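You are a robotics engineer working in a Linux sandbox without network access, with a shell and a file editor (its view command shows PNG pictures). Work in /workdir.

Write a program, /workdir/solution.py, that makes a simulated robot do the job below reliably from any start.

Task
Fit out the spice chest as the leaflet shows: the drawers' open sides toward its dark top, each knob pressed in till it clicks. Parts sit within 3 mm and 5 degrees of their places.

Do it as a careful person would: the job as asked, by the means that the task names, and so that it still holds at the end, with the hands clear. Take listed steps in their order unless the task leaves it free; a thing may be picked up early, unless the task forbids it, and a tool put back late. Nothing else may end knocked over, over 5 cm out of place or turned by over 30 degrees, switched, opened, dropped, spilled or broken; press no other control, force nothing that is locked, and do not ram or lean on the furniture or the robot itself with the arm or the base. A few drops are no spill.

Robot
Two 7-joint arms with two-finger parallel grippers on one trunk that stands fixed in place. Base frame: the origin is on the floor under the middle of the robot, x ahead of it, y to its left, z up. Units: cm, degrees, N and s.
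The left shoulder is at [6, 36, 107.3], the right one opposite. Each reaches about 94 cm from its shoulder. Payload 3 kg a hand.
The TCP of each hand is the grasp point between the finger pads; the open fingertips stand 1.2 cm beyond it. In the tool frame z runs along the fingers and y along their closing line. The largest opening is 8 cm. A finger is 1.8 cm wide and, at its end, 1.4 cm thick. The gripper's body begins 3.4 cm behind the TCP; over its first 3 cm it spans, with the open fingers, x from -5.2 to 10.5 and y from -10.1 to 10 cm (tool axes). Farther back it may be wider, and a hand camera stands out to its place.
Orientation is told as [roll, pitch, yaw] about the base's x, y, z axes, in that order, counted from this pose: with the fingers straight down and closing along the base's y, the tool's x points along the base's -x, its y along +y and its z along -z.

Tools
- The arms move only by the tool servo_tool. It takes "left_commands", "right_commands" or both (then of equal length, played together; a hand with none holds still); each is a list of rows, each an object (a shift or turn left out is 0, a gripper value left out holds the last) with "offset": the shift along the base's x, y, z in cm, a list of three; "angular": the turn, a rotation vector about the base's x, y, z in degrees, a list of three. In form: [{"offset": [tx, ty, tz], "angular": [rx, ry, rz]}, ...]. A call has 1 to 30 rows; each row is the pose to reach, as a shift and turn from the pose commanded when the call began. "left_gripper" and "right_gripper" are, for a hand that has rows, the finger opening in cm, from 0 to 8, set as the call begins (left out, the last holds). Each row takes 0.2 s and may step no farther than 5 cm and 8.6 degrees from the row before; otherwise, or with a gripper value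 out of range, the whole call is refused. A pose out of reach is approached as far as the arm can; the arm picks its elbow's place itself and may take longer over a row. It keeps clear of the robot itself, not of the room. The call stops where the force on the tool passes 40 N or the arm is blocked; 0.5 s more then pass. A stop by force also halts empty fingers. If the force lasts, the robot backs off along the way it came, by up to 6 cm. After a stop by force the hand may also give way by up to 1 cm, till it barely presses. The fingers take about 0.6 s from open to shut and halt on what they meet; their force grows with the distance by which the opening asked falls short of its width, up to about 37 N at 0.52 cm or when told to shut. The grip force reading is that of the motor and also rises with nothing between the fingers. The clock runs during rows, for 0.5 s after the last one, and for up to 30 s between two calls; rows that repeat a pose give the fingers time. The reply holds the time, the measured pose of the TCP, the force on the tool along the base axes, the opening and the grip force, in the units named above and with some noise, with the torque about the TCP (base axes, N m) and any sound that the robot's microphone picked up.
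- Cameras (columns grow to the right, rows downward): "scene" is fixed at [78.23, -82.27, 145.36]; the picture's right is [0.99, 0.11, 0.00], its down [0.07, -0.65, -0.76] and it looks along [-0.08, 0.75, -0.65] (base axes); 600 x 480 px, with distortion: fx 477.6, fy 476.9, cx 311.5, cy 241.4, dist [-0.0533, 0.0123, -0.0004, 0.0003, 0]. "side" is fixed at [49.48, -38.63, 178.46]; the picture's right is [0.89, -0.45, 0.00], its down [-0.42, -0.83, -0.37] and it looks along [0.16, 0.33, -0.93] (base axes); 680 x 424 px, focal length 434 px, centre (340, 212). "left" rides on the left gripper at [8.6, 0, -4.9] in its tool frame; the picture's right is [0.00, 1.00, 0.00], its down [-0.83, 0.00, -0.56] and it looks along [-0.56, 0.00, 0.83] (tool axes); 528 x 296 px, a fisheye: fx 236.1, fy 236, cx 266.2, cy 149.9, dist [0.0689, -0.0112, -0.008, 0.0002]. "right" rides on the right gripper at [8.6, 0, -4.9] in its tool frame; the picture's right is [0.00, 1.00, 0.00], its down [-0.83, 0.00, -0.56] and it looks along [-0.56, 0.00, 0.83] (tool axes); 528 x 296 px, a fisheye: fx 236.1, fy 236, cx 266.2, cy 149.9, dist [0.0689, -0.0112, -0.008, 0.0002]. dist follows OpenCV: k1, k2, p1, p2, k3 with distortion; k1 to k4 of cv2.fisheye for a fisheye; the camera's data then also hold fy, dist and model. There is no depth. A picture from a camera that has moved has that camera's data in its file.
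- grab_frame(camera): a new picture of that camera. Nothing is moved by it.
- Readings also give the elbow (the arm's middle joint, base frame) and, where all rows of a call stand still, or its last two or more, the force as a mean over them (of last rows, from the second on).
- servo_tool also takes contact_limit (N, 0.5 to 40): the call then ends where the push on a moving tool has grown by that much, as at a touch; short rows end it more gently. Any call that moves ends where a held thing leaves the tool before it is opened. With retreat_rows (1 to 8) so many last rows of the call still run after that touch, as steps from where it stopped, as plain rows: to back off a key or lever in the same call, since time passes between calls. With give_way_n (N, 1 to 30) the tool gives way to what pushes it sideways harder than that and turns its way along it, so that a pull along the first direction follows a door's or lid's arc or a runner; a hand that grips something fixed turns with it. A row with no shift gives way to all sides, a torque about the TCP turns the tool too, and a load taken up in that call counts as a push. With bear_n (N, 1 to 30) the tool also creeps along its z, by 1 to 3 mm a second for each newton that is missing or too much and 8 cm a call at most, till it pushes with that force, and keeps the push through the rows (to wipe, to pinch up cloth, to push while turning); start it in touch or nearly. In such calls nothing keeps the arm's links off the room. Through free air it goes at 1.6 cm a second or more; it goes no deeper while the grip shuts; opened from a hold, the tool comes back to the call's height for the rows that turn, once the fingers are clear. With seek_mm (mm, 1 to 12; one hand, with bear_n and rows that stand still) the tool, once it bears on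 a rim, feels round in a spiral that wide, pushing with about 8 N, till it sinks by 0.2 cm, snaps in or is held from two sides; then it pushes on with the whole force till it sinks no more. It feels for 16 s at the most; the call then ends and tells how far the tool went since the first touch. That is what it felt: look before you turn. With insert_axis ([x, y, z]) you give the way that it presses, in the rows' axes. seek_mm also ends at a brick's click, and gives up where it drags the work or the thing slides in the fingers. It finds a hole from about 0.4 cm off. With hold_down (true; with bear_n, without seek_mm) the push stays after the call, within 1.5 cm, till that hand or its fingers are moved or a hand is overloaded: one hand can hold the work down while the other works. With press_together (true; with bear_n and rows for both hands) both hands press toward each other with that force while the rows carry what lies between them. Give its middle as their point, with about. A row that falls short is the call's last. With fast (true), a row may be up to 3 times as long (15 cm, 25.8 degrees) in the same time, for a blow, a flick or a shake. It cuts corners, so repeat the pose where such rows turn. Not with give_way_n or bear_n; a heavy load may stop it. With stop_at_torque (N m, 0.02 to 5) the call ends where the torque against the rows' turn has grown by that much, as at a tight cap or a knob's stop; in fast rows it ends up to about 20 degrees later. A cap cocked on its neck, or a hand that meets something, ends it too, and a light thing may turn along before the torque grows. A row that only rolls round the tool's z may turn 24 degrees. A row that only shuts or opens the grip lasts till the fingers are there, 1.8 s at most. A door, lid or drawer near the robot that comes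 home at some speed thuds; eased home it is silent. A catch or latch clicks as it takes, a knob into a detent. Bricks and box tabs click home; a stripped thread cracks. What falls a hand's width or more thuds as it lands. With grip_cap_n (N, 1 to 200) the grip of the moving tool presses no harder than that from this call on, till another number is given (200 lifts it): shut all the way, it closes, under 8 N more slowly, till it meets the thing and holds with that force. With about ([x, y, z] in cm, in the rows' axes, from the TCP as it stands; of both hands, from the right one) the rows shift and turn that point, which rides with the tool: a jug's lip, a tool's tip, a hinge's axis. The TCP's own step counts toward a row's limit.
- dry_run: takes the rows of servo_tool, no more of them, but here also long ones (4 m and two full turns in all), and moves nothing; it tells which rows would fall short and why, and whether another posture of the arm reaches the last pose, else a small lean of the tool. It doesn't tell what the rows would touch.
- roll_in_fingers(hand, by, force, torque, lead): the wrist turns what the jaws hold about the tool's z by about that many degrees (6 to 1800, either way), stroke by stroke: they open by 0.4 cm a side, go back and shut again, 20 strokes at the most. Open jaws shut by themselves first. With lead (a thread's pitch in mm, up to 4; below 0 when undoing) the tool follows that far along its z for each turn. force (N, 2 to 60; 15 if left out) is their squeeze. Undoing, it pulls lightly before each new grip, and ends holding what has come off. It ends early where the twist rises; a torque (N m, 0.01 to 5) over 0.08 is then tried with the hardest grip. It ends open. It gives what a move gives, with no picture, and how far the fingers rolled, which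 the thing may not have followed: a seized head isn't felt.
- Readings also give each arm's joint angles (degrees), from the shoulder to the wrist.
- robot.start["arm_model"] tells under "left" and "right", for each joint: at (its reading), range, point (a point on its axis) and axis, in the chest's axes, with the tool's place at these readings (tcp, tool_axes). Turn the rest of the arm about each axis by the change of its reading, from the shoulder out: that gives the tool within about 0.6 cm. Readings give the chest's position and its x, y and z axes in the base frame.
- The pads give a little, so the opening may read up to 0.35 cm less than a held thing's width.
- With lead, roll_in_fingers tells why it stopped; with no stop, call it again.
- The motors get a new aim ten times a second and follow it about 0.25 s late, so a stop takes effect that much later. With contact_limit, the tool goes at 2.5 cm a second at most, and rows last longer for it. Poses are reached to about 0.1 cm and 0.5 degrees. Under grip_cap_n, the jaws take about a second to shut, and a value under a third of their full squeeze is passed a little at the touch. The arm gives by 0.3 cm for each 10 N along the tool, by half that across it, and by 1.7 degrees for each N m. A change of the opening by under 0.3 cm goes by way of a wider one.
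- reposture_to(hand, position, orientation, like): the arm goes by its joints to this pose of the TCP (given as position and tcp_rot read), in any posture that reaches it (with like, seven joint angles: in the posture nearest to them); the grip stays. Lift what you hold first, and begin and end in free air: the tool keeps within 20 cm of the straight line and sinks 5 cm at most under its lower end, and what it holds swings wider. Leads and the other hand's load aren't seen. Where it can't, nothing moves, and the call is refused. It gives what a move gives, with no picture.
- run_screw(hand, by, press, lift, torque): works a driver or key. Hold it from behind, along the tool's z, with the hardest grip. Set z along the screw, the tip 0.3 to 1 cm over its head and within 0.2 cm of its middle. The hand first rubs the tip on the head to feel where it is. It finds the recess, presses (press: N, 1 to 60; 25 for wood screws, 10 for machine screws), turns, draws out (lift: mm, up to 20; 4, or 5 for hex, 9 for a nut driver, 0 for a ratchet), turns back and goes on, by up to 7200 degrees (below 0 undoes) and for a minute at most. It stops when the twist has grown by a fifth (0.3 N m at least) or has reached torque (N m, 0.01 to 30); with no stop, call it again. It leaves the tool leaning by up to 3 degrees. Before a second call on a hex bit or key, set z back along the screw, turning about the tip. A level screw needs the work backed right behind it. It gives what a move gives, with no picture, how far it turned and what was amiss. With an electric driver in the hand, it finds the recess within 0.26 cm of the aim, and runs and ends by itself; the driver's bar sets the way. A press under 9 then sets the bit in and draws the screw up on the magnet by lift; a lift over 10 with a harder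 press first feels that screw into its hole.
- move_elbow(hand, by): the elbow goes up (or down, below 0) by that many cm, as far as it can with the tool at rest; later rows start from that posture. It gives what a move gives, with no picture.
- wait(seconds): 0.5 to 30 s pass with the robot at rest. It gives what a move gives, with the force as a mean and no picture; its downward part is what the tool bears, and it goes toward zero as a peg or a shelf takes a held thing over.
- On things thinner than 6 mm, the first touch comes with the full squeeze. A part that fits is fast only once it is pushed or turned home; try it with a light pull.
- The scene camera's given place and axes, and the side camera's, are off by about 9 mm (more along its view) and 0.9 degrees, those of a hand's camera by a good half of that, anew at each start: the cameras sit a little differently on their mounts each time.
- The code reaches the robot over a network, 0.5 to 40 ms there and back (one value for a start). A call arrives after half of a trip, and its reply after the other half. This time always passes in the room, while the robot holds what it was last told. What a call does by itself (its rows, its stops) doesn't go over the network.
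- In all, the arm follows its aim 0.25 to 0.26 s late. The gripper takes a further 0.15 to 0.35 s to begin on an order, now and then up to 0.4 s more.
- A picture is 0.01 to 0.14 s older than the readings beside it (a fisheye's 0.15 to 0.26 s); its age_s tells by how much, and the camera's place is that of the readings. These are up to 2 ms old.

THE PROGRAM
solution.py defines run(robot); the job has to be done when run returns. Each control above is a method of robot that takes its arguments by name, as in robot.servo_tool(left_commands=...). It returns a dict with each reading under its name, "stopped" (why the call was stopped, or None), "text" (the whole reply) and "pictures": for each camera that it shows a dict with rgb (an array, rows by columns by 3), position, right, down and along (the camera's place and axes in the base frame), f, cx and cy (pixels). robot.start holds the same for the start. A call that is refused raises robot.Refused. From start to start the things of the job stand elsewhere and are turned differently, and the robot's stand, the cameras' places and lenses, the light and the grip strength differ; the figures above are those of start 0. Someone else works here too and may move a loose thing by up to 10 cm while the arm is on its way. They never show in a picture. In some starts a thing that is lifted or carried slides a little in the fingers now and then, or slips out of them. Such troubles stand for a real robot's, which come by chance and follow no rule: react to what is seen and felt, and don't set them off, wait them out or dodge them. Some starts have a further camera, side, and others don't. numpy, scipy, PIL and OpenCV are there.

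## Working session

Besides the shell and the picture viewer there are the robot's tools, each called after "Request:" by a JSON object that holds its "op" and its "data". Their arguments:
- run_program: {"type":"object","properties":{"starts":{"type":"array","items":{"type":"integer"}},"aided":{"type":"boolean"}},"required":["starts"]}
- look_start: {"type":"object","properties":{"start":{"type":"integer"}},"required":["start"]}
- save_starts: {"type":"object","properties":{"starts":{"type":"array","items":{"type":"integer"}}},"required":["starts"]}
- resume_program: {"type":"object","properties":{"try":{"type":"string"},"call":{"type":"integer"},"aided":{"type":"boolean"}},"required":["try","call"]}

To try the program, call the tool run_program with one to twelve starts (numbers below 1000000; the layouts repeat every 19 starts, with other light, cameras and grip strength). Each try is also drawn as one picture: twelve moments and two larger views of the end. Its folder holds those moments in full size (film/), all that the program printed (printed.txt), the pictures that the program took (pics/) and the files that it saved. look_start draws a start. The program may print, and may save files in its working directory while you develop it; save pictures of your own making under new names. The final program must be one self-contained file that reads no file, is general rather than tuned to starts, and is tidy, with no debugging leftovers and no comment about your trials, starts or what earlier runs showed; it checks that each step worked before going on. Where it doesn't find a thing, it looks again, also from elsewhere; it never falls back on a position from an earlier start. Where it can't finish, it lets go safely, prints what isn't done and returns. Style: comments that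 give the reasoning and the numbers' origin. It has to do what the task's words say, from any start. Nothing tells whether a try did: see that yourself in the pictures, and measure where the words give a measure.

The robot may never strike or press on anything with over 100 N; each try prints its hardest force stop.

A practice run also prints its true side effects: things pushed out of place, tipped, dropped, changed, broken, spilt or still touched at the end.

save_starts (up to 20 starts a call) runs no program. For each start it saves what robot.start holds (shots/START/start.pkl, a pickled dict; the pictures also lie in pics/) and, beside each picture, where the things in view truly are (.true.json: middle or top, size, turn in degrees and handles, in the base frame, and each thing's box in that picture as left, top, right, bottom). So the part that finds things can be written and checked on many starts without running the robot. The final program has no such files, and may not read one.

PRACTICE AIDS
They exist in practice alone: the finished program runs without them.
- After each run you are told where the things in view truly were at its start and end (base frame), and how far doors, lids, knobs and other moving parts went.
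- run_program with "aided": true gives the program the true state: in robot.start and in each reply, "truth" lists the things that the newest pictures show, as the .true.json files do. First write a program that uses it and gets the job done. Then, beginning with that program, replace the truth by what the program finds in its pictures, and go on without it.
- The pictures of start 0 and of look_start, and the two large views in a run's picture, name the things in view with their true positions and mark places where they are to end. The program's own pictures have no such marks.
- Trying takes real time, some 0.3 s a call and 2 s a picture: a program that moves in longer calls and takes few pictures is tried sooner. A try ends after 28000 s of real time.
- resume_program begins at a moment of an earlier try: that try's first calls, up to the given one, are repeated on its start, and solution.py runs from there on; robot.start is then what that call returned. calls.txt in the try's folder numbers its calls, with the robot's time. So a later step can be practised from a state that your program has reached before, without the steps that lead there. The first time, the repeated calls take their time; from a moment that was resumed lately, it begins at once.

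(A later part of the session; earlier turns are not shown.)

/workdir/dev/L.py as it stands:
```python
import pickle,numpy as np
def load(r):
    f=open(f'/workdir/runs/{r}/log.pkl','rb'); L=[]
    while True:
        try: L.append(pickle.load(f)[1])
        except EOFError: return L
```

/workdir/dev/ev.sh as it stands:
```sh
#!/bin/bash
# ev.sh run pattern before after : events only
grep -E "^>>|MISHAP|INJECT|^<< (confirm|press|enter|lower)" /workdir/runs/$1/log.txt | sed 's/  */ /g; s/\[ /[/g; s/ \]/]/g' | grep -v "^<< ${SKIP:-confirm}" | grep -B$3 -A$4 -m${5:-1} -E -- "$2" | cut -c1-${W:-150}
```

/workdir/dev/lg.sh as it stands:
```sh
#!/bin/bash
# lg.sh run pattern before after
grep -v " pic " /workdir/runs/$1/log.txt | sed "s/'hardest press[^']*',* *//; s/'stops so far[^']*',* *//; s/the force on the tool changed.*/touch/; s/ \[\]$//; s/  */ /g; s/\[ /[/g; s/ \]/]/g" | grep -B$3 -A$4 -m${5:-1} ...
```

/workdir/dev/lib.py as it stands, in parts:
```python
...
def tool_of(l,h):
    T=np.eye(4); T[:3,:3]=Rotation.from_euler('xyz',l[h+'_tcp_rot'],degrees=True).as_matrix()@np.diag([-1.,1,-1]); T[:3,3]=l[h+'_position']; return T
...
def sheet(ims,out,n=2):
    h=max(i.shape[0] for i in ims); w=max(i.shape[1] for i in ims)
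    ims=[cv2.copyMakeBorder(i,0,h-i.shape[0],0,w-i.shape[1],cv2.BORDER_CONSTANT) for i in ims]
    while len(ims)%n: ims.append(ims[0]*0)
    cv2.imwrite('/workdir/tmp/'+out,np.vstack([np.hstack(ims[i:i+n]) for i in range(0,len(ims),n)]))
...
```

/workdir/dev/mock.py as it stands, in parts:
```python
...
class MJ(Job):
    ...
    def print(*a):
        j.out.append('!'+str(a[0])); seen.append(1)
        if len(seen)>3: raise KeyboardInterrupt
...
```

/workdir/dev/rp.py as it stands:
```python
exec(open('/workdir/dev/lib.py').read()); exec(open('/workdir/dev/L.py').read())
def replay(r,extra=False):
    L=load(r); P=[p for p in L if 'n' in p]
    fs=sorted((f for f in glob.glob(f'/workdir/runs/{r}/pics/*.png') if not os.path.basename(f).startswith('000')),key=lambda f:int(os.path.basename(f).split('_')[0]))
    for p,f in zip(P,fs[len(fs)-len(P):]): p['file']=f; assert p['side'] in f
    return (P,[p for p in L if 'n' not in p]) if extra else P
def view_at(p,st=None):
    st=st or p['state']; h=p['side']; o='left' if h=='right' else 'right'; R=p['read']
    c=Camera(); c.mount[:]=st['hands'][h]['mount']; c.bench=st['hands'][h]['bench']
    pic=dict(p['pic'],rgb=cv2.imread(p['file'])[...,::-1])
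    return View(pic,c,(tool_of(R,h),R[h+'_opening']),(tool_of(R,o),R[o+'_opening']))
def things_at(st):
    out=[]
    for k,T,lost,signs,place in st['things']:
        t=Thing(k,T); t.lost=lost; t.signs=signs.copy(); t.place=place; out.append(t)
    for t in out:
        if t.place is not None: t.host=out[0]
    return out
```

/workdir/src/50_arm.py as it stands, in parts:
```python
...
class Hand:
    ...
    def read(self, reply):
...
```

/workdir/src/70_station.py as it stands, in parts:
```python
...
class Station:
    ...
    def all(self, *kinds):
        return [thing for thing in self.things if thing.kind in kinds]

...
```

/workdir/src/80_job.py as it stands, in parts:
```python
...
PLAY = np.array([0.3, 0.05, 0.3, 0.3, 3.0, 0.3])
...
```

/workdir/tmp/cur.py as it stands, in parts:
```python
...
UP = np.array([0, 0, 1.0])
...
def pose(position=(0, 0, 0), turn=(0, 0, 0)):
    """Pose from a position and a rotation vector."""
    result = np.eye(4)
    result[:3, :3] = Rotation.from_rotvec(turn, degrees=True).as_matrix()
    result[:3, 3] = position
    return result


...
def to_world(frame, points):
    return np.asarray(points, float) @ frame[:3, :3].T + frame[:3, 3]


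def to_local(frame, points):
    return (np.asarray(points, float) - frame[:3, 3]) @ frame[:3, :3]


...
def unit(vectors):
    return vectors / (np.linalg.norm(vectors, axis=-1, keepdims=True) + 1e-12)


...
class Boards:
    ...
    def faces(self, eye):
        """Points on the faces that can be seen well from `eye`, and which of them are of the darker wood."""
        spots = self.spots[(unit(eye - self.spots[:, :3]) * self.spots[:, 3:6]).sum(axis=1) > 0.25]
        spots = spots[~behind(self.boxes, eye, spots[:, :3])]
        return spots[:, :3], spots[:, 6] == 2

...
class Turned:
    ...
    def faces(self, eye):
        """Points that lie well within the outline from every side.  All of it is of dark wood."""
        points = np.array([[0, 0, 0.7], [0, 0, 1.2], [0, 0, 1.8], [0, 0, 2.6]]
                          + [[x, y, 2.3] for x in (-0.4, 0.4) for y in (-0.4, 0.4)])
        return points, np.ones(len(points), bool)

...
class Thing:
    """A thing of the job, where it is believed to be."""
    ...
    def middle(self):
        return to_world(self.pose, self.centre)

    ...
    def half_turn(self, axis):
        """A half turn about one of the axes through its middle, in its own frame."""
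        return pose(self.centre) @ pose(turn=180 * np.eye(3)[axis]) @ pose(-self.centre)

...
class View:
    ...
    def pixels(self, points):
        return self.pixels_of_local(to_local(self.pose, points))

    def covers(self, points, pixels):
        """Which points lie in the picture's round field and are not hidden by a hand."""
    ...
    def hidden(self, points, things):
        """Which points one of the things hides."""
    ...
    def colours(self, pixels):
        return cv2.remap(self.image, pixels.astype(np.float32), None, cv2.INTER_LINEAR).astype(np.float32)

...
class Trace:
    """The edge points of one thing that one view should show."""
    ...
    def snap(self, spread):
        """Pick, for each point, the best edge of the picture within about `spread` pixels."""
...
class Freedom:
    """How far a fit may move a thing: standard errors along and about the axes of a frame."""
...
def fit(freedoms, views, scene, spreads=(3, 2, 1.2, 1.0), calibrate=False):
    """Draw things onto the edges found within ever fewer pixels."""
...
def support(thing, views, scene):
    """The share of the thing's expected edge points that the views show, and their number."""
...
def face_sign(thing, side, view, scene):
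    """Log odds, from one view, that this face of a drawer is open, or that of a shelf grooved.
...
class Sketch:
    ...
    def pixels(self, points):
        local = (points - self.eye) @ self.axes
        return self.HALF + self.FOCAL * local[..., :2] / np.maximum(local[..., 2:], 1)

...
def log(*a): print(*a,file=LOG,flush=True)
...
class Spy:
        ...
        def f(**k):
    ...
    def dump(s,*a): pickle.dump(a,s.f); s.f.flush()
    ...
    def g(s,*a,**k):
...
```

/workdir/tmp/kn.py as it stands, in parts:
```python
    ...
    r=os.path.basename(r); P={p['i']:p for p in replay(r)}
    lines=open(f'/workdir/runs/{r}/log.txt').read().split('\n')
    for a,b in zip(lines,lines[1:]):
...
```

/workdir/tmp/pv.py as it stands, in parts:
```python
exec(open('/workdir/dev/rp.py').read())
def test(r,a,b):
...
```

```bash
cd /workdir; SKIP=xxx W=170 dev/ev.sh 024_start83 "MISHAP" 8 24; grep STOCK runs/024_start83/log.txt | cut -c1-250 | sed -n '1,5p'; cat tmp/d0.txt tmp/d1.txt | cut -c1-150
```

```text
<< confirm case@[69.5 -0.2 78.1] = 0.83 moved [-0.03 -0.05] -0.3
<< enter right 7.00 0 = True 
<< confirm case@[69.5 -0.2 78.1] = 0.84 moved [0.01 -0.02] -0.0
<< lower right True = True 
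<< press right small drawer@[66.4 5.7 78.2] = 
>> advance small drawer
>> grasp right small drawer@[92. -40. 77.6] cost 3.4 w 7.1 at [90.66 -40.14 80.4] [2. -15. 7.]
<< confirm small drawer@[92. -40. 77.6] = 0.00 moved [0. 0.] 0.0
!! MISHAP grasp the small drawer is not where it was [92.01 -39.98 77.6]
>> review [92.01 -39.98 77.6]
>> advance small drawer
>> hand_over small drawer@[87.4 57.2 78.8]
>> drag small drawer@[87.4 57.2 78.8]
>> uncover small drawer@[87.4 57.2 78.8]
>> hand_over small drawer@[87.4 57.2 78.8]
>> drag small drawer@[87.4 57.2 78.8]
>> uncover small drawer@[87.4 57.2 78.8]
!! MISHAP advance no grip gets the small drawer to its place [87.39 57.18 78.79]
>> review [87.39 57.18 78.79]
<< confirm small drawer@[87.4 57.2 78.8] = 0.17 moved [0. 0.] 0.0
>> advance small drawer
!! MISHAP advance the small drawer is not to be seen [69.5 -0.19 78.08]
>> review [69.5 -0.19 78.08]
<< confirm case@[69.5 -0.1 78.1] = 0.89 moved [0.02 0.08] 0.2
<< confirm knob@[54.9 17.9 75.5] = 0.71 moved [-0.01 -0.01] -0.0
<< confirm case@[69.5 -0.1 78.1] = 0.90 moved [0. -0.] -0.1
<< confirm knob@[54.8 17.8 75.5] = 0.85 moved [-0.01 -0.1] 0.2
>> advance small drawer
!! MISHAP advance the small drawer is not to be seen [69.53 -0.11 78.08]
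>> review [69.53 -0.11 78.08]
<< confirm case@[69.5 -0.2 78.1] = 0.92 moved [0.01 -0.04] 0.0
<< confirm knob@[54.9 17.9 75.5] = 0.73 moved [0.03 0.08] -0.0
<< confirm case@[69.5 -0.1 78.1] = 0.92 moved [-0.01 0.02] -0.1
STOCK  c(73.5,2.0,-9) wd(62.9,-36.1,-143)[-2.  4.] sd(92.0,-40.0,-83)[-5.  0.] sd(81.4,-27.5,88)[0. 7.] sd(57.8,-18.7,-107)[0. 5.] sd(66.7,-16.5,-79)[-2.  6.] r(63.1,25.6,90) ls(88.3,32.1,-67)[-8.  0.] us(82.8,29.7,113)[0. 6.] r(82.8,29.7,113) d(78.6
STOCK  c(69.5,0.0,-8) wd(62.9,-36.1,-143)[-2.  4.] sd(92.0,-40.0,-83)[-5.  0.] sd(81.4,-27.5,88)[ 0. 10.] sd(57.8,-18.7,-107)[0. 5.] sd(66.7,-16.5,-79)[-2.  6.] r(63.1,25.6,90) ls(88.3,32.1,-67)[-8.  0.] us(82.8,29.7,113)[0. 6.] r(82.8,29.7,113) d(78
STOCK  c(69.5,0.0,-8) wd(62.9,-36.1,-143)[-2.  4.] sd(92.0,-40.0,-83)[-5.  0.] sd(81.4,-27.5,88)[ 0. 10.] sd(57.8,-18.7,-107)[0. 5.] sd(66.7,-16.5,-79)[-2.  6.] r(63.1,25.6,90) ls(85.7,31.7,-67)[-11.   0.] us(79.9,29.7,113)[0. 9.] r(80.1,29.3,113) d(
STOCK  c(69.5,-0.2,-9) wd(62.9,-36.1,-143)[-2.  9.] sd(87.4,57.2,2,t142)[-3. -2.] r(63.1,25.6,90) r(80.1,29.3,113) k(69.5,39.0,13) k(63.4,45.7,22) k(67.4,33.3,-10) k(92.0,17.7,10) k(54.9,17.9,7)
STOCK  c(69.5,-0.2,-9) wd(62.9,-36.1,-143)[-2. 11.] sd?(87.4,57.2,2,t142)[-3. -2.] r(63.1,25.6,90) r(80.1,29.3,113) k(69.5,39.0,13) k(63.4,45.7,22) k(67.4,33.3,-10) k(92.0,17.7,10) k(54.9,17.9,7)
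20.0 upper shelf up[-0.  -0.9  0.4] low 2.2 cpu13 drag[-2. 16.] Lusx(11.9) =>Rus45°(11.9) >[80,-48] nw 
20.6 knob up[-1.  -0.   0.2] low -0.5 cpu2 Lk1° >[78,43 x76] nw Lk39°(8.9) >[76,26] 
24.0 divider up[-0. -1. -0.] low -0.0 cpu203 Rsd >[62,-44] Rc ~case[5,-8] Ld23°x(8.9) >[62,-5 y90] Ldx(9.8) >[68,11 y90] Ld(12.7) =>Rd45°(12.7) >[70,8
24.2 small drawer up[-0. -1.  0.] low 0.3 cpu152 Lk22°(4.2) >[60,-14] nw Rsd >[62,-44] Rsd8°x(4.0) >[80,-30] Rc ~case[7,-11] Lsd37°(12.8) >[66,2 x90] 
24.7 divider up[-0.  -0.9 -0.4] low 2.1 cpu48 Ld12°(13.1) =>Rd53°(13.1) >[60,0] 
35.0 upper shelf up[ 0.3  0.9 -0.4] low 0.1 cpu51 Rc ~case[8,-2] drag[-12. -10.] Lus23°x(11.9) =>Rus46°(11.9) >[66,-4] 
35.2 small drawer up[-0.  1. -0.] low -0.0 cpu10 Rsd7°x >[66,-32 y90] Lsd52°x(10.5) >[66,-28] 
21.0 divider up[ 1.  -0.  -0.1] low 0.0 cpu15 Ld9°(5.1) =>Rd34°(5.1) >[68,-16 z180] 
21.3 knob up[ 0. -0.  1.] low 2.5 cpu1 Lk1° >[80,42] nw 
21.5 small drawer up[-1.  0.  0.] low 0.5 cpu2 Lsd37°(9.7) >[64,-26] 
21.7 divider up[-0.  -0.2 -1. ] low 0.5 cpu33 drag[0. 2.] Rsd7° >[68,-30] Rsd >[78,-38] Rc ~case[0,-10] Ld20°(8.1) >[62,6 z180] 
30.3 upper shelf up[ 0.6 -0.  -0.8] low 0.5 cpu1 Rus20° >[62,-22 z180] 
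30.5 divider up[-0.  1. -0.] low -0.0 cpu24 Ld7°x(13.5) >[62,-19 y90] Rd7°(15.4) =>Ld49°(15.4) >[60,-16 z180] 
20.1 wide drawer up[-0.5  0.8  0. ] low 0.4 cpu13 Rwd3°(10.0) =>Lwd43°(10.0) >[80,46] 
20.3 knob up[-0. -0. -1.] low 0.2 cpu5 drag[-8.  6.] Rk9° >[65,-21 y76] nw Lk46°(11.1) >[76,18] 
20.7 divider up[-1.   0.  -0.1] low 0.0 cpu8 Ld45°(13.4) >[80,40] 
24.3 knob up[-1.  -0.1  0.3] low 0.0 cpu2 Lk30°(8.8) >[63,-20 x76] Lk46°(8.4) >[78,19] 
24.8 lower shelf up[-0.   0.9  0.4] low 2.0 cpu21 drag[ 2. 18.] drag[-4.  4.] Lls8°x(12.8) =>Rls45°(12.8) >[60,-8] nw 
35.1 wide drawer up[-1.  0.  0.] low 0.5 cpu1 Rwd45°(8.0) >[62,-34] 
35.5 knob up[-1.   0.   0.2] low -0.5 cpu2 Rk >[60,-11 x76] nw Rk39°(8.1) >[76,16] 
35.7 lower shelf up[-0.2  0.   1. ] low -0.1 cpu1 Lls4°(4.6) >[80,38] 
21.6 knob up[-1.   0.   0.2] low -0.5 cpu2 Lk9°(4.0) >[63,-20 x76] Lk46°(8.7) >[80,21] 
30.0 divider up[-0. -1.  0.] low -0.0 cpu29 Rsd >[80,-18] Lc ~case[0,-9] Ld8°(12.7) =>Rd49°(12.7) >[68,8] 
30.2 knob up[-1.   0.   0.2] low -0.5 cpu3 drag[ 4. -4.] Lk8°(4.2) >[67,-20 x76] Lk39°(7.7) >[80,23] nw 
30.4 small drawer up[-1.  0.  0.] low -0.0 cpu5 Rsd15°(5.3) =>Lsd30°(5.3) >[80,14] 
```

```bash
cd /workdir; for r in 79 82 86; do echo == $r; W=190 dev/lg.sh 024_start$r "MISHAP.*(did not get|other way)" 9 0 3 | grep -v "n0 {'by" | cut -c1-170; done
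```

```text
== 79
<< press left upper shelf@[69.3 -3.3 78.1] = 
>> advance divider
>> grasp left divider@[75.1 38.7 78.2] cost 0.0 w 0.6 at [75.07 38.72 81.1] [-0. 0. -94.]
#261 401.6 l n11 {'gripper': 2.1} [75.07 38.88 88.42] [-0.1 -0.2 -94.2] F [0.1 -0.2 0.3] o 2.12 
<< confirm divider@[75.1 39.3 78.2] = 0.33 moved [-0.02 0.54] -2.4
#264 404.1 l n4 [75.11 39.28 83.61] [-0.2 -0.1 -96.3] F [0.7 -0.1 -0.3] o 2.12 
#266 406.4 l n7 {'t_limit': 5} [75.07 39.24 82.92] [-0.2 -0.1 -96.3] F [-0.2 -0.4 0.] o 2.12 ["stopped in row 4 (left hand): touch
<< confirm divider@[75.1 39.3 78.2] = 0.24 moved [0. 0.] 0.0
#269 408.7 l n3 [75.1 39.12 87.68] [-0.1 -0.1 -96.3] F [-0.2 0.1 0.6] o 2.12 
!! MISHAP grasp the fingers did not get the divider [75.05 39.26 78.2]
--
#726 1120.2 l n15 {'gripper': 3.3} [75.27 22.76 86.43] [0.1 0. -68.8] F [0.7 -0.4 0.4] o 3.27 
#728 1124.7 l n15 [78.31 45.58 83.91] [0. 0.3 45.] F [0.4 0.3 -0.6] o 3.27 
<< confirm knob@[78.4 45.7 75.5] = 0.83 moved [0.02 0.09] 0.2
#732 1128.3 l n4 [78.47 45.68 79.25] [0. 0.3 44.9] F [0.5 -1.1 0.1] o 3.27 
#734 1131.3 l n7 {'t_limit': 5} [78.39 45.81 76.62] [0. 0.2 45.4] F [-0.9 -0.4 -0.7] o 3.27 
<< confirm knob@[78.4 45.7 75.5] = 0.00 moved [0. 0.] 0.0
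#737 1133.6 l n3 [78.39 45.68 81.65] [0. 0.2 45.3] F [-0.1 0.1 -0.8] o 3.27 
!! MISHAP grasp the fingers did not get the knob [78.42 45.72 75.5]
== 82
>> advance small drawer
>> grasp right small drawer@[81.3 -13.3 77.6] cost 1.1 w 4.5 at [80.46 -13.7 80.4] [-0. 0. 204.]
#335 490.0 r n15 {'gripper': 6.0} [80.46 -13.7 87.34] [0.1 -0.3 -155.5] F [-0.2 0. 0.5] o 5.99 
<< confirm small drawer@[81.3 -13.4 77.6] = 0.78 moved [0. -0.05] 0.4
#339 493.6 r n4 [80.49 -13.77 82.99] [0. -0.1 -155.7] F [0.3 -0.3 0.1] o 5.99 
#341 496.6 r n7 {'t_limit': 5} [80.45 -13.79 80.4] [-0.1 -0.1 -155.6] F [-0.1 -0.2 -0.1] o 5.99 
<< confirm small drawer@[81.3 -13.4 77.6] = 0.01 moved [0. 0.] 0.0
#344 499.0 r n3 [80.52 -13.82 85.36] [0. -0.1 -155.7] F [0.3 -0.2 -0.2] o 5.99 
!! MISHAP grasp the fingers did not get the small drawer [81.27 -13.39 77.6]
--
#396 584.8 l n8 {'gripper': 8.0} [58.94 29.98 100.07] [-10. -12.9 -41.7] F [-0.4 -0.5 0.1] o 7.98 
#397 586.7 l n7 [61.46 23.29 97.44] [-0.2 -29.9 -79.8] F [-0.7 -0.1 0.3] o 7.98 
<< watch right [64.53 5.56 80.98] = True 
<< confirm case@[70.1 1.9 78.1] = 0.85 moved [0.01 0.03] 0.0
<< gauge right True = 0.83 hold [-0.1 0.05 0.06 -0.04 -0.46 -0.13] case [0.02 0.04] 0.0 in case [3.9 5.53 9.55]
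#402 590.3 r n1 [64.61 5.63 88.41] [-0.3 0.5 -178.1] F [-0.4 1. 0.3] o 7.11 
#404 594.3 r n12 {'t_limit': 2.5} [64.57 5.68 87.19] [-0.2 0.5 -178.] F [-0.1 -0.7 -1.] o 7.11 
<< enter right 7.00 0 = True 
<< confirm case@[70.1 1.8 78.1] = 0.80 moved [0. -0.05] -0.0
!! MISHAP gauge the small drawer is the other way round None
== 86
>> grasp right wide drawer@[68. -44. 77.6] cost 0.3 w 4.5 at [68.05 -43.96 80.4] [0. 0. -0.]
#459 654.0 r n15 {'gripper': 6.0} [69.96 -24.04 86.9] [0.2 -0.1 73.9] F [0.1 -0.3 -0.5] o 5.99 
#460 656.5 r n10 [68.14 -44.16 87.52] [0.3 -0.3 -0.2] F [0.4 0.7 0.4] o 5.99 
<< confirm wide drawer@[68.1 -43.9 77.6] = 0.86 moved [0.01 0.03] 0.0
#464 660.0 r n4 [68.17 -43.95 83.02] [0.2 -0.2 -0.5] F [0.1 0.5 -0.2] o 5.99 
#466 663.0 r n7 {'t_limit': 5} [67.95 -43.85 80.3] [0.2 -0.1 -0.5] F [-0.1 -0.4 -0.5] o 5.99 
<< confirm wide drawer@[68.1 -43.9 77.6] = 0.00 moved [0. 0.] 0.0
#469 665.2 r n3 [67.95 -43.83 85.4] [0.1 0.3 0.] F [-0.2 0.5 -0.2] o 5.99 
!! MISHAP grasp the fingers did not get the wide drawer [68.06 -43.93 77.6]
```

```bash
cd /workdir; grep -E "STOCK|MISHAP|^>> (grasp|insert|put)" runs/024_start82/log.txt | sed 's/ r(.*//' | sed -n '8,40p' | cut -c1-220; grep -n -E "pic (5[0-9]|6[0-9]|7[0-9]) " runs/024_start82/log.txt | awk '{print $1,$3,$4}' | tr '\n' ';'
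```

```text
>> grasp left lower shelf@[83.3 28.3 78.2] cost 0.7 w 0.8 at [83.34 28.31 81.1 ] [ 0. -0. 89.]
>> insert left [ 0.   -2.7   0.58]
>> grasp left upper shelf@[77.4 28.4 78.2] cost 0.0 w 0.8 at [77.37 28.44 81.1 ] [  0.  -0. -91.]
>> insert left [0.   2.7  0.58]
>> grasp left divider@[71.4 31.9 78.2] cost 0.0 w 0.6 at [71.44 31.92 81.1 ] [  0.  -0. -91.]
>> insert left [-0.    5.4   0.58]
>> grasp left divider@[71.3 25.3 78.2] cost 0.0 w 0.6 at [71.28 25.3  81.1 ] [  0.  -0. -91.]
>> insert left [0.   0.   0.58]
>> grasp right small drawer@[ 82.  -43.6  77.6] cost 0.2 w 4.5 at [ 82.03 -43.64  80.4 ] [  0.   0. 143.]
>> insert right [-3.95  0.    0.58]
>> grasp right small drawer@[ 81.3 -13.3  77.6] cost 1.1 w 4.5 at [ 80.46 -13.7   80.4 ] [ -0.   0. 204.]
!! MISHAP grasp the fingers did not get the small drawer [ 81.27 -13.39  77.6 ]
STOCK  c(70.1,1.8,92) wd(62.0,-21.6,-124)[-2. 10.] sd(88.5,-24.7,-127)[-12.   0.] sd(72.7,-11.4,24)[-4.  0.] sd(75.9,-27.8,-146)[-18.   0.]
>> grasp right small drawer@[ 72.7 -11.4  77.6] cost 1.5 w 7.1 at [ 72.66 -11.45  80.4 ] [ -0.   0. 114.]
>> insert right [3.95 5.4  0.58]
!! MISHAP gauge the small drawer is the other way round None
>> insert right [3.95 0.   0.58]
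>> grasp right small drawer@[ 75.9 -27.8  77.6] cost 1.5 w 7.1 at [ 75.88 -27.75  80.4 ] [  0.   0. -56.]
>> insert right [-3.95  5.4   0.58]
>> grasp right small drawer@[ 88.5 -24.7  77.6] cost 3.0 w 7.1 at [ 87.42 -23.9   80.4 ] [ -9. -12. 143.]
>> insert right [3.95 5.4  0.58]
>> grasp left wide drawer@[ 62.  -21.6  77.6] cost 2.2 w 4.5 at [ 62.02 -21.55  80.4 ] [-6.  4. 56.]
>> insert left [-0.   -5.4   0.58]
>> grasp left knob@[70.1 41.9 75.5] cost 0.4 w 1.8 at [70.12 41.86 76.75] [  0.  -0. -15.]
>> insert left [-3.95  5.4   6.68]
>> grasp left knob@[60.4 43.8 75.5] cost 0.4 w 1.8 at [60.43 43.81 76.75] [ 0.  0. 70.]
>> insert left [-0.   -5.4   6.68]
>> grasp right knob@[ 66.1 -34.   75.5] cost 0.4 w 1.8 at [ 66.05 -34.01  76.75] [ 0.  0. 45.]
>> insert right [3.95 5.4  6.68]
>> grasp left knob@[57.8 23.1 75.5] cost 0.4 w 1.8 at [57.78 23.15 76.75] [0. 0. 2.]
>> insert left [-3.95  0.    6.68]
>> grasp right knob@[55.1 11.8 75.5] cost 1.5 w 1.8 at [54.94 11.83 76.73] [ -2. -15.  -8.]
>> insert right [3.95 0.   6.68]
277:#269 50 left;281:#274 51 left;291:#282 52 left;292:#284 53 right;298:#289 54 left;299:#291 55 right;315:#302 56 right;319:#307 57 right;331:#317 58 right;332:#319 59 left;338:#324 60 right;339:#326 61 left;356:#338 62 right;360:#343 63 right;369:#350 64 left;372:#354 65 right;380:#358 66 right;386:#365 67 right;389:#369 68 right;395:#372 69 right;399:#377 70 right;404:#383 71 right;409:#386 72 right;413:#391 73 right;423:#399 74 right;424:#401 75 left;430:#406 76 right;431:#408 77 left;441:#414 78 right;442:#416 79 left;
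```

```bash
cd /workdir; cat > tmp/f.py <<'EOF'
exec(open('/workdir/dev/rp.py').read())
P={p['i']:p for p in replay('024_start82')}; st=P[72]['state']; th=things_at(st); d=min([t for t in th if 'drawer' in t.kind],key=lambda t:np.linalg.norm(t.middle[:2]-[72.7,-11.4]))
def crop(v,c,size=300,half=8):
    z=unit(c-v.eye); x=unit(np.cross(z,UP+[1e-3,0,0])); y=np.cross(z,x); g=np.linspace(-half,half,size)
    return v.colours(v.pixels(c+g[None,:,None]*x+g[:,None,None]*y)).astype(np.uint8)[...,::-1].copy()
ims=[]
for i in range(64,72):
    v=view_at(P[i],st); print(i,v.eye.round(),unit(to_local(d.pose,v.eye)-d.centre).round(2),[round(float(face_sign(d,s,v,th)),1) for s in (-1,1)]); ims.append(crop(v,d.middle))
sheet(ims,'a.png',4)
EOF
python3 tmp/f.py
```

```text
64 [ 71.   6. 101.] [0.18 0.57 0.8 ] [0.0, 0.0]
65 [ 73. -26. 105.] [-0.18 -0.45  0.87] [-1.0, 0.0]
66 [ 66. -13. 105.] [-0.24  0.05  0.97] [0.0, 0.0]
67 [ 88.  -3. 101.] [0.6  0.07 0.79] [0.0, 0.0]
68 [ 93. -24. 105.] [ 0.38 -0.54  0.75] [-1.7, 0.0]
69 [ 81. -27.  96.] [ 0.06 -0.69  0.72] [-0.3, 0.0]
70 [66.  1. 93.] [-0.06  0.69  0.72] [0.0, 0.0]
71 [ 83. -21.  93.] [ 0.28 -0.63  0.72] [-1.4, 0.0]
```

View /workdir/tmp/a.png

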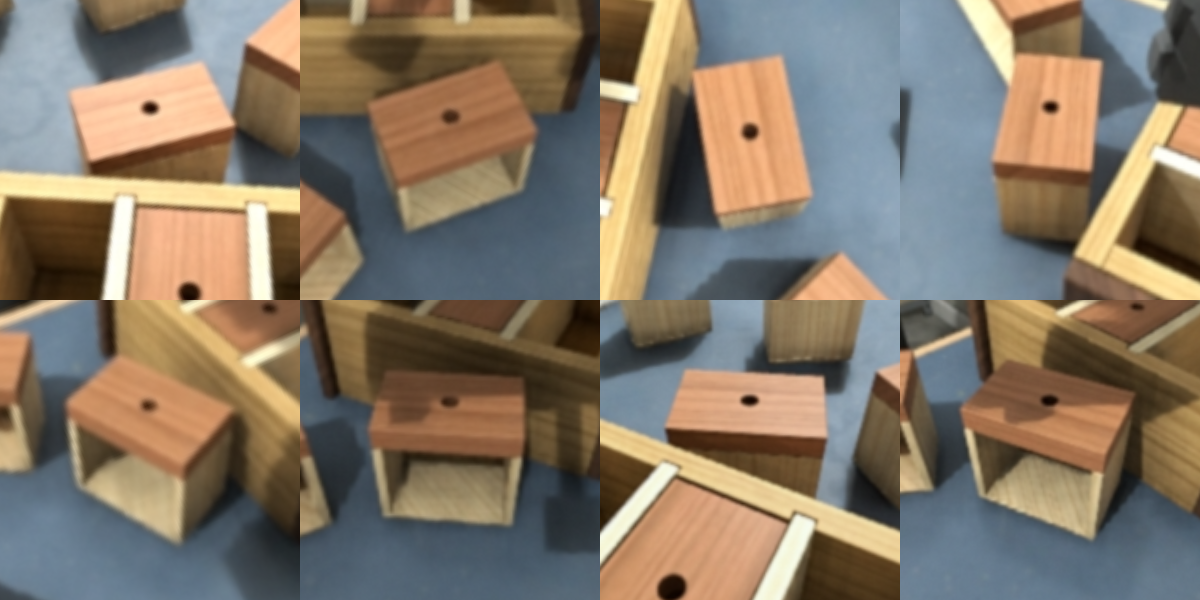

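```bash
cd /workdir; cat > dev/faces.py <<'EOF'
exec(open('/workdir/dev/rp.py').read())
def inner(thing,side,view,scene):
    t=Thing(thing.kind,thing.pose if side>0 else thing.pose@thing.half_turn(2))
    tr=Trace(view,t,[o for o in scene if o is not thing]); p=tr.points
    k=(np.abs(p[:,0])<t.half[0]-.3)&(p[:,2]>.3)&(p[:,2]<5.7)&(p[:,1]>-2)
    tr.points,tr.normals=p[k],tr.normals[k]
    if k.sum()<3: return 0,0,0
    tr.snap(1.2); on=np.abs(tr.offset)<.9
    return k.sum(),(tr.weight*on).mean(),((tr.weight>0.15)*on).mean()
rows=[]
for r in sorted(glob.glob('/workdir/runs/0[12][047]_start*'))[int(sys.argv[1])::2]:
    r=os.path.basename(r); txt=open(f'/workdir/runs/{r}/log.txt').read()
    if r[:3] not in('014','017','020','024') or 'END []' not in txt: continue
    P=replay(r); flip=r=='024_start82'
    if 'other way' in txt and not flip: continue
    first=[p for p in P if p['state']['front'] is not None and not any(t[2] for t in p['state']['things'])]
    st0=[p for p in first if all(t[3][1]-t[3][0]>4 for t in p['state']['things'] if 'drawer' in t[0])][0]
    for p in P:
        st=st0['state'] if p['i']<st0['i'] else p['state']; th=things_at(st); v=view_at(p,st); held={}
        for s,h in st['hands'].items():
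            if h['held'] is not None: th[h['held']].pose=tool_of(p['read'],s)@h['hold']; held[th[h['held']]]=1
        sc=[t for t in th if not t.lost]
        for t in sc:
            if 'drawer' not in t.kind or t.host or t.signs[1]-t.signs[0]<=4 or np.linalg.norm(v.eye-t.middle)>42: continue
            for side in(-1,1):
                sq=side*unit(to_local(t.pose,v.eye)-t.centre)[1]
                if sq<.2: continue
                if t in held: fit([Freedom(t,tool_of(p['read'],[s for s,h in st['hands'].items() if h['held'] is not None][0]),PLAY)],[v],sc,(2,1.2))
                sup=support(t,[v],sc)
                if sup[1]<10: continue
                truth=side>0
                if flip and np.linalg.norm(t.middle[:2]-[72.7,-11.4])<1 or flip and t in held and p['i'] in(74,75,76,77): truth=not truth
                rows.append((r,p['i'],t.kind,t in held,truth,sq,np.linalg.norm(v.eye-t.middle),sup[0],float(face_sign(t,side,v,sc)),*inner(t,side,v,sc),t.middle))
pickle.dump(rows,open(f'/workdir/tmp/faces{sys.argv[1]}.pkl','wb'))
EOF
pkill -f mock2; (python3 dev/faces.py 0 & python3 dev/faces.py 1; wait); cat > tmp/fa.py <<'EOF'
import pickle,numpy as np
np.set_printoptions(precision=2,suppress=True,linewidth=200)
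rows=sum([pickle.load(open(f'/workdir/tmp/faces{k}.pkl','rb')) for k in (0,1)],[])
A=np.array([r[3:-1] for r in rows],float); held,truth,sq,dist,sup,old,n,f,g=A.T[:9]
print(len(A),len(set(r[0] for r in rows)))
ok=sup>.45
for t in (0,1):
  for h in (0,1):
    m=ok&(truth==t)&(held==h)&(old!=0); print('truth',t,'held',h,'old',m.sum(),np.percentile(old[m],[0,1,5,25,50,75,95,99,100]))
for lo,hi in((4,10),(10,20),(20,40),(40,200)):
  for t in (0,1):
    m=ok&(truth==t)&(n>=lo)&(n<hi); print(lo,hi,'truth',t,m.sum(),np.percentile(f[m],[0,1,5,25,50,75,95,99,100]),np.percentile(g[m],[0,1,5,50,95,99,100]))
EOF
python3 tmp/fa.py
```

```text
2730 26
truth 0 held 0 old 482 [-3.   -3.   -3.   -3.   -2.06 -1.11 -0.17 -0.03  0.51]
truth 0 held 1 old 117 [-3.   -3.   -3.   -3.   -3.   -2.2  -0.93 -0.5  -0.25]
truth 1 held 0 old 518 [-2.62 -1.67 -0.83  3.    3.    3.    3.    3.    3.  ]
truth 1 held 1 old 125 [-2.45 -0.68  1.21  2.25  3.    3.    3.    3.    3.  ]
4 10 truth 0 119 [0.   0.   0.   0.   0.05 0.19 0.86 1.   1.  ] [0.   0.   0.   0.12 0.88 1.   1.  ]
4 10 truth 1 129 [0.   0.   0.   0.51 0.86 1.   1.   1.   1.  ] [0.   0.   0.   0.89 1.   1.   1.  ]
10 20 truth 0 398 [0.   0.   0.   0.   0.04 0.26 1.   1.   1.  ] [0.   0.   0.   0.08 1.   1.   1.  ]
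10 20 truth 1 391 [0.   0.   0.08 0.5  0.78 0.93 1.   1.   1.  ] [0.   0.   0.16 0.87 1.   1.   1.  ]
20 40 truth 0 507 [0.   0.   0.   0.01 0.05 0.39 0.74 0.96 1.  ] [0.   0.   0.   0.1  0.75 0.97 1.  ]
20 40 truth 1 534 [0.   0.13 0.36 0.62 0.8  0.92 1.   1.   1.  ] [0.   0.16 0.39 0.85 1.   1.   1.  ]
40 200 truth 0 54 [0.   0.   0.02 0.37 0.62 0.75 0.97 1.   1.  ] [0.   0.   0.02 0.62 0.99 1.   1.  ]
40 200 truth 1 55 [0.11 0.16 0.22 0.57 0.81 0.92 0.98 0.99 1.  ] [0.11 0.16 0.23 0.83 0.98 0.99 1.  ]
```

```bash
cd /workdir; python3 - <<'EOF'
s=open('/workdir/dev/faces.py').read()
s=s.replace("*inner(t,side,v,sc),t.middle))","*inner(t,side,v,sc),patch(t,side,v,sc)))")
s=s.replace("rows=[]","""def patch(t,side,v,sc):
    g=np.dstack(np.meshgrid(np.arange(-t.half[0]-.4,t.half[0]+.41,.1)*-side,[side*2.23],np.arange(6.4,-.41,-.1),indexing='ij')).reshape(-1,1,69,3) if 0 else None
    xs=np.linspace(-t.half[0]-.4,t.half[0]+.4,int((2*t.half[0]+.8)*10)+1)*-side; zs=np.arange(6.4,-.41,-.1)
    g=np.array([[[x,side*2.23,z] for x in xs] for z in zs]); w=to_world(t.pose,g); px=v.pixels(w)
    sub=w[::3,::3].reshape(-1,3); sh=v.covers(sub,v.pixels(sub))&~v.hidden(sub,[o for o in sc if o is not t])
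    return v.colours(px).astype(np.uint8),sh.reshape(w[::3,::3].shape[:2]),v.camera.bench,unit(to_local(t.pose,v.eye)-t.centre)*[-side,side,1]
rows=[]""")
open('/workdir/dev/faces.py','w').write(s)
EOF
(python3 dev/faces.py 0 & python3 dev/faces.py 1; wait); cat > tmp/fb.py <<'EOF'
exec(open('/workdir/tmp/fa.py').read().split("print(len")[0]); import cv2
rng=np.random.default_rng(0); ok=(sup>.45)&np.array(['small' in r[2] for r in rows])
def strip(m,n_=24):
    ims=[]
    for k in rng.choice(np.flatnonzero(m),n_,replace=m.sum()<n_):
        im=rows[k][-1][0][...,::-1].copy(); im=cv2.resize(im,(100,86)); im=cv2.copyMakeBorder(im,0,12,0,2,cv2.BORDER_CONSTANT); cv2.putText(im,f'{old[k]:.1f} {f[k]:.1f} {sq[k]:.1f}',(0,96),0,.36,(255,255,255)); ims.append(im)
    return np.vstack([np.hstack(ims[i:i+12]) for i in range(0,n_,12)])
cv2.imwrite('/workdir/tmp/a.png',np.vstack([strip(ok&(truth==1)&(old<1)&(old!=0)),strip(ok&(truth==1)&(old>2),12),strip(ok&(truth==0)&(old!=0)&(f>.5)),strip(ok&(truth==0)&(old!=0)&(old>-1),12)]))
EOF
python3 tmp/fb.py
```

```text
(no output)
```

View /workdir/tmp/a.png

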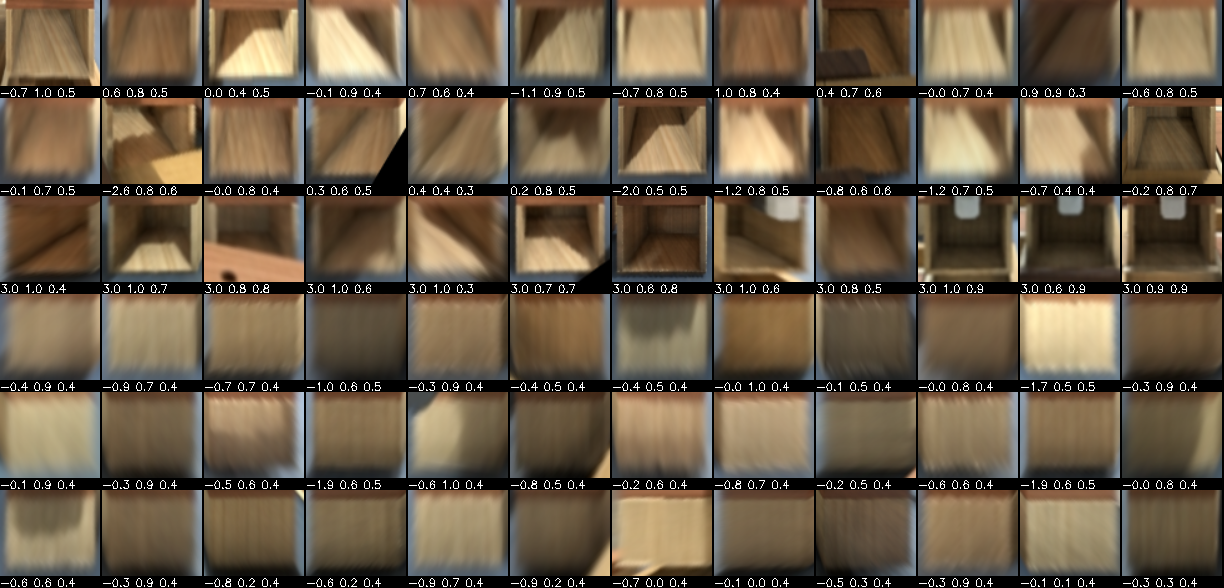

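```bash
cd /workdir; cat > tmp/fc.py <<'EOF'
exec(open('/workdir/tmp/fa.py').read().split("print(len")[0]); import cv2,itertools
def tintp(r):
    im,sh,bench,d=r[-1]; sh=cv2.resize(sh.astype(np.uint8),None,fx=3,fy=3,interpolation=0)[:im.shape[0],:im.shape[1]]>0
    return np.log(im+4.)-bench,sh
TP=[tintp(r) for r in rows]
def cols(k,offs,zs):
    t,sh=TP[k]; W=t.shape[1]; xi=[int(round((o+.4)*10)) for o in offs]; xi=xi+[W//2]+[W-1-x for x in xi[::-1]]; zi=[int(round((6.4-z)*10)) for z in zs]
    ok=sh[np.ix_(zi,xi)].all(1); return t[np.ix_(zi,xi)][ok]
def ev(name,fn,offs,zs,lo=.3):
    v=np.full(len(rows),np.nan)
    for k in np.flatnonzero((sup>.45)&(sq>lo)):
        t=cols(k,offs,zs)
        if len(t)>=3: v[k]=fn(t)
    out=[]
    for a,b in((.3,.45),(.45,.6),(.6,1)):
        m=~np.isnan(v)&(sq>a)&(sq<=b); o,c=v[m&(truth==1)],v[m&(truth==0)]
        out.append(f'{len(o)} open{np.percentile(o,[0,1,5,25])} closed{np.percentile(c,[75,95,99,100])} auc{(o[:,None]<c).mean()*1000:.1f}')
    print(name,offs,zs[0],*out,sep='\n   ' if VERB else ' '); return v
VERB=0
def look(t,w): return w*(t[...,0]-t[...,2])-.5*t.mean(-1)
if __name__=='__main__':
  import io,contextlib,re
  for w,offs,zs,mode in itertools.product((0,.5,1),((.27,.8),(.27,1.),(.2,.7)),(np.arange(3,5.3,.4),np.arange(4,5.5,.3),np.arange(4.5,5.6,.25)),('max','maxend','sum')):
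    def fn(t):
        l=np.median(look(t,w),axis=0); a,b=l[1]-l[0],l[3]-l[4]
        return {'max':max(a,b),'maxend':max(l[1:4])-(l[0]+l[4])/2,'sum':max(a,b)+.5*min(a,b)}[mode]
    s=io.StringIO()
    with contextlib.redirect_stdout(s): ev('',fn,offs,zs)
    x=[float(a) for a in re.findall(r'auc([\d.]+)',s.getvalue())]
    if sum(x)<30: print(w,offs,zs[0],mode,x)
  VERB=1; ev('old',lambda t:np.median(look(t,1)[:,1:4])-np.median(look(t,1)[:,[0,4]]),(.27,1.),np.arange(3,5.3,.4))
EOF
python3 tmp/fc.py
```

```text
0 (0.27, 0.8) 3.0 max [5.6, 0.2, 0.9]
0 (0.27, 0.8) 3.0 maxend [11.5, 1.6, 1.3]
0 (0.27, 0.8) 3.0 sum [13.7, 0.0, 0.4]
0 (0.27, 0.8) 4.0 max [6.9, 0.0, 1.0]
0 (0.27, 0.8) 4.0 maxend [7.7, 0.4, 1.1]
0 (0.27, 0.8) 4.0 sum [11.5, 0.0, 0.4]
0 (0.27, 0.8) 4.5 max [3.2, 0.0, 0.8]
0 (0.27, 0.8) 4.5 maxend [5.4, 0.0, 0.7]
0 (0.27, 0.8) 4.5 sum [8.5, 0.0, 0.3]
0 (0.27, 1.0) 3.0 max [2.1, 0.4, 0.5]
0 (0.27, 1.0) 3.0 maxend [7.3, 1.8, 1.1]
0 (0.27, 1.0) 3.0 sum [8.4, 0.5, 0.2]
0 (0.27, 1.0) 4.0 max [2.4, 0.0, 0.8]
0 (0.27, 1.0) 4.0 maxend [5.6, 0.1, 0.7]
0 (0.27, 1.0) 4.0 sum [6.6, 0.0, 0.2]
0 (0.27, 1.0) 4.5 max [1.7, 0.0, 0.5]
0 (0.27, 1.0) 4.5 maxend [4.0, 0.0, 0.4]
0 (0.27, 1.0) 4.5 sum [2.8, 0.0, 0.0]
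0 (0.2, 0.7) 3.0 max [26.9, 1.4, 0.9]
0 (0.2, 0.7) 3.0 maxend [18.4, 1.4, 1.2]
0 (0.2, 0.7) 4.0 max [21.3, 0.0, 0.8]
0 (0.2, 0.7) 4.0 maxend [10.0, 0.2, 0.8]
0 (0.2, 0.7) 4.0 sum [24.6, 0.0, 0.3]
0 (0.2, 0.7) 4.5 max [20.8, 0.0, 0.6]
0 (0.2, 0.7) 4.5 maxend [7.9, 0.0, 0.7]
0 (0.2, 0.7) 4.5 sum [22.2, 0.0, 0.2]
0.5 (0.27, 0.8) 3.0 max [13.2, 0.2, 0.6]
0.5 (0.27, 0.8) 3.0 maxend [4.6, 0.3, 0.5]
0.5 (0.27, 0.8) 3.0 sum [14.0, 0.0, 0.1]
0.5 (0.27, 0.8) 4.0 max [11.3, 0.2, 0.7]
0.5 (0.27, 0.8) 4.0 maxend [3.9, 0.0, 0.4]
0.5 (0.27, 0.8) 4.0 sum [10.1, 0.0, 0.1]
0.5 (0.27, 0.8) 4.5 max [8.3, 0.0, 0.7]
0.5 (0.27, 0.8) 4.5 maxend [3.1, 0.0, 0.2]
0.5 (0.27, 0.8) 4.5 sum [7.5, 0.0, 0.1]
0.5 (0.27, 1.0) 3.0 max [5.9, 1.0, 0.4]
0.5 (0.27, 1.0) 3.0 maxend [2.1, 0.3, 0.3]
0.5 (0.27, 1.0) 3.0 sum [4.9, 0.2, 0.1]
0.5 (0.27, 1.0) 4.0 max [5.5, 0.0, 0.4]
0.5 (0.27, 1.0) 4.0 maxend [1.5, 0.0, 0.2]
0.5 (0.27, 1.0) 4.0 sum [4.2, 0.0, 0.1]
0.5 (0.27, 1.0) 4.5 max [2.0, 0.0, 0.2]
0.5 (0.27, 1.0) 4.5 maxend [1.5, 0.0, 0.1]
0.5 (0.27, 1.0) 4.5 sum [1.0, 0.0, 0.1]
0.5 (0.2, 0.7) 3.0 maxend [10.5, 0.4, 0.4]
0.5 (0.2, 0.7) 4.0 max [28.6, 0.7, 0.5]
0.5 (0.2, 0.7) 4.0 maxend [6.9, 0.0, 0.4]
0.5 (0.2, 0.7) 4.0 sum [25.8, 0.0, 0.1]
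0.5 (0.2, 0.7) 4.5 max [26.7, 0.4, 0.8]
0.5 (0.2, 0.7) 4.5 maxend [5.2, 0.0, 0.3]
0.5 (0.2, 0.7) 4.5 sum [23.9, 0.0, 0.1]
1 (0.27, 0.8) 3.0 max [19.3, 0.4, 0.6]
1 (0.27, 0.8) 3.0 maxend [3.2, 0.2, 0.5]
1 (0.27, 0.8) 3.0 sum [14.8, 0.0, 0.1]
1 (0.27, 0.8) 4.0 max [15.4, 0.2, 0.7]
1 (0.27, 0.8) 4.0 maxend [3.3, 0.0, 0.4]
1 (0.27, 0.8) 4.0 sum [10.4, 0.0, 0.1]
1 (0.27, 0.8) 4.5 max [12.8, 0.1, 0.7]
1 (0.27, 0.8) 4.5 maxend [3.1, 0.0, 0.3]
1 (0.27, 0.8) 4.5 sum [8.4, 0.0, 0.1]
1 (0.27, 1.0) 3.0 max [10.8, 1.6, 0.4]
1 (0.27, 1.0) 3.0 maxend [1.2, 0.3, 0.3]
1 (0.27, 1.0) 3.0 sum [5.8, 0.2, 0.1]
1 (0.27, 1.0) 4.0 max [8.4, 0.3, 0.2]
1 (0.27, 1.0) 4.0 maxend [1.1, 0.0, 0.3]
1 (0.27, 1.0) 4.0 sum [4.5, 0.0, 0.1]
1 (0.27, 1.0) 4.5 max [4.8, 0.1, 0.2]
1 (0.27, 1.0) 4.5 maxend [1.1, 0.0, 0.1]
1 (0.27, 1.0) 4.5 sum [1.5, 0.0, 0.1]
1 (0.2, 0.7) 3.0 maxend [9.6, 0.4, 0.6]
1 (0.2, 0.7) 4.0 maxend [6.8, 0.0, 0.6]
1 (0.2, 0.7) 4.5 maxend [5.7, 0.0, 0.5]
1 (0.2, 0.7) 4.5 sum [26.8, 0.1, 0.4]
old
   (0.27, 1.0)
   3.0
   138 open[-0.03  0.05  0.14  0.36] closed[0.15 0.22 0.28 0.3 ] auc43.1
   168 open[-0.04 -0.03  0.07  0.38] closed[0.12 0.18 0.24 0.24] auc56.9
   340 open[0.05 0.21 0.4  0.55] closed[0.09 0.15 0.2  0.26] auc1.8
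```

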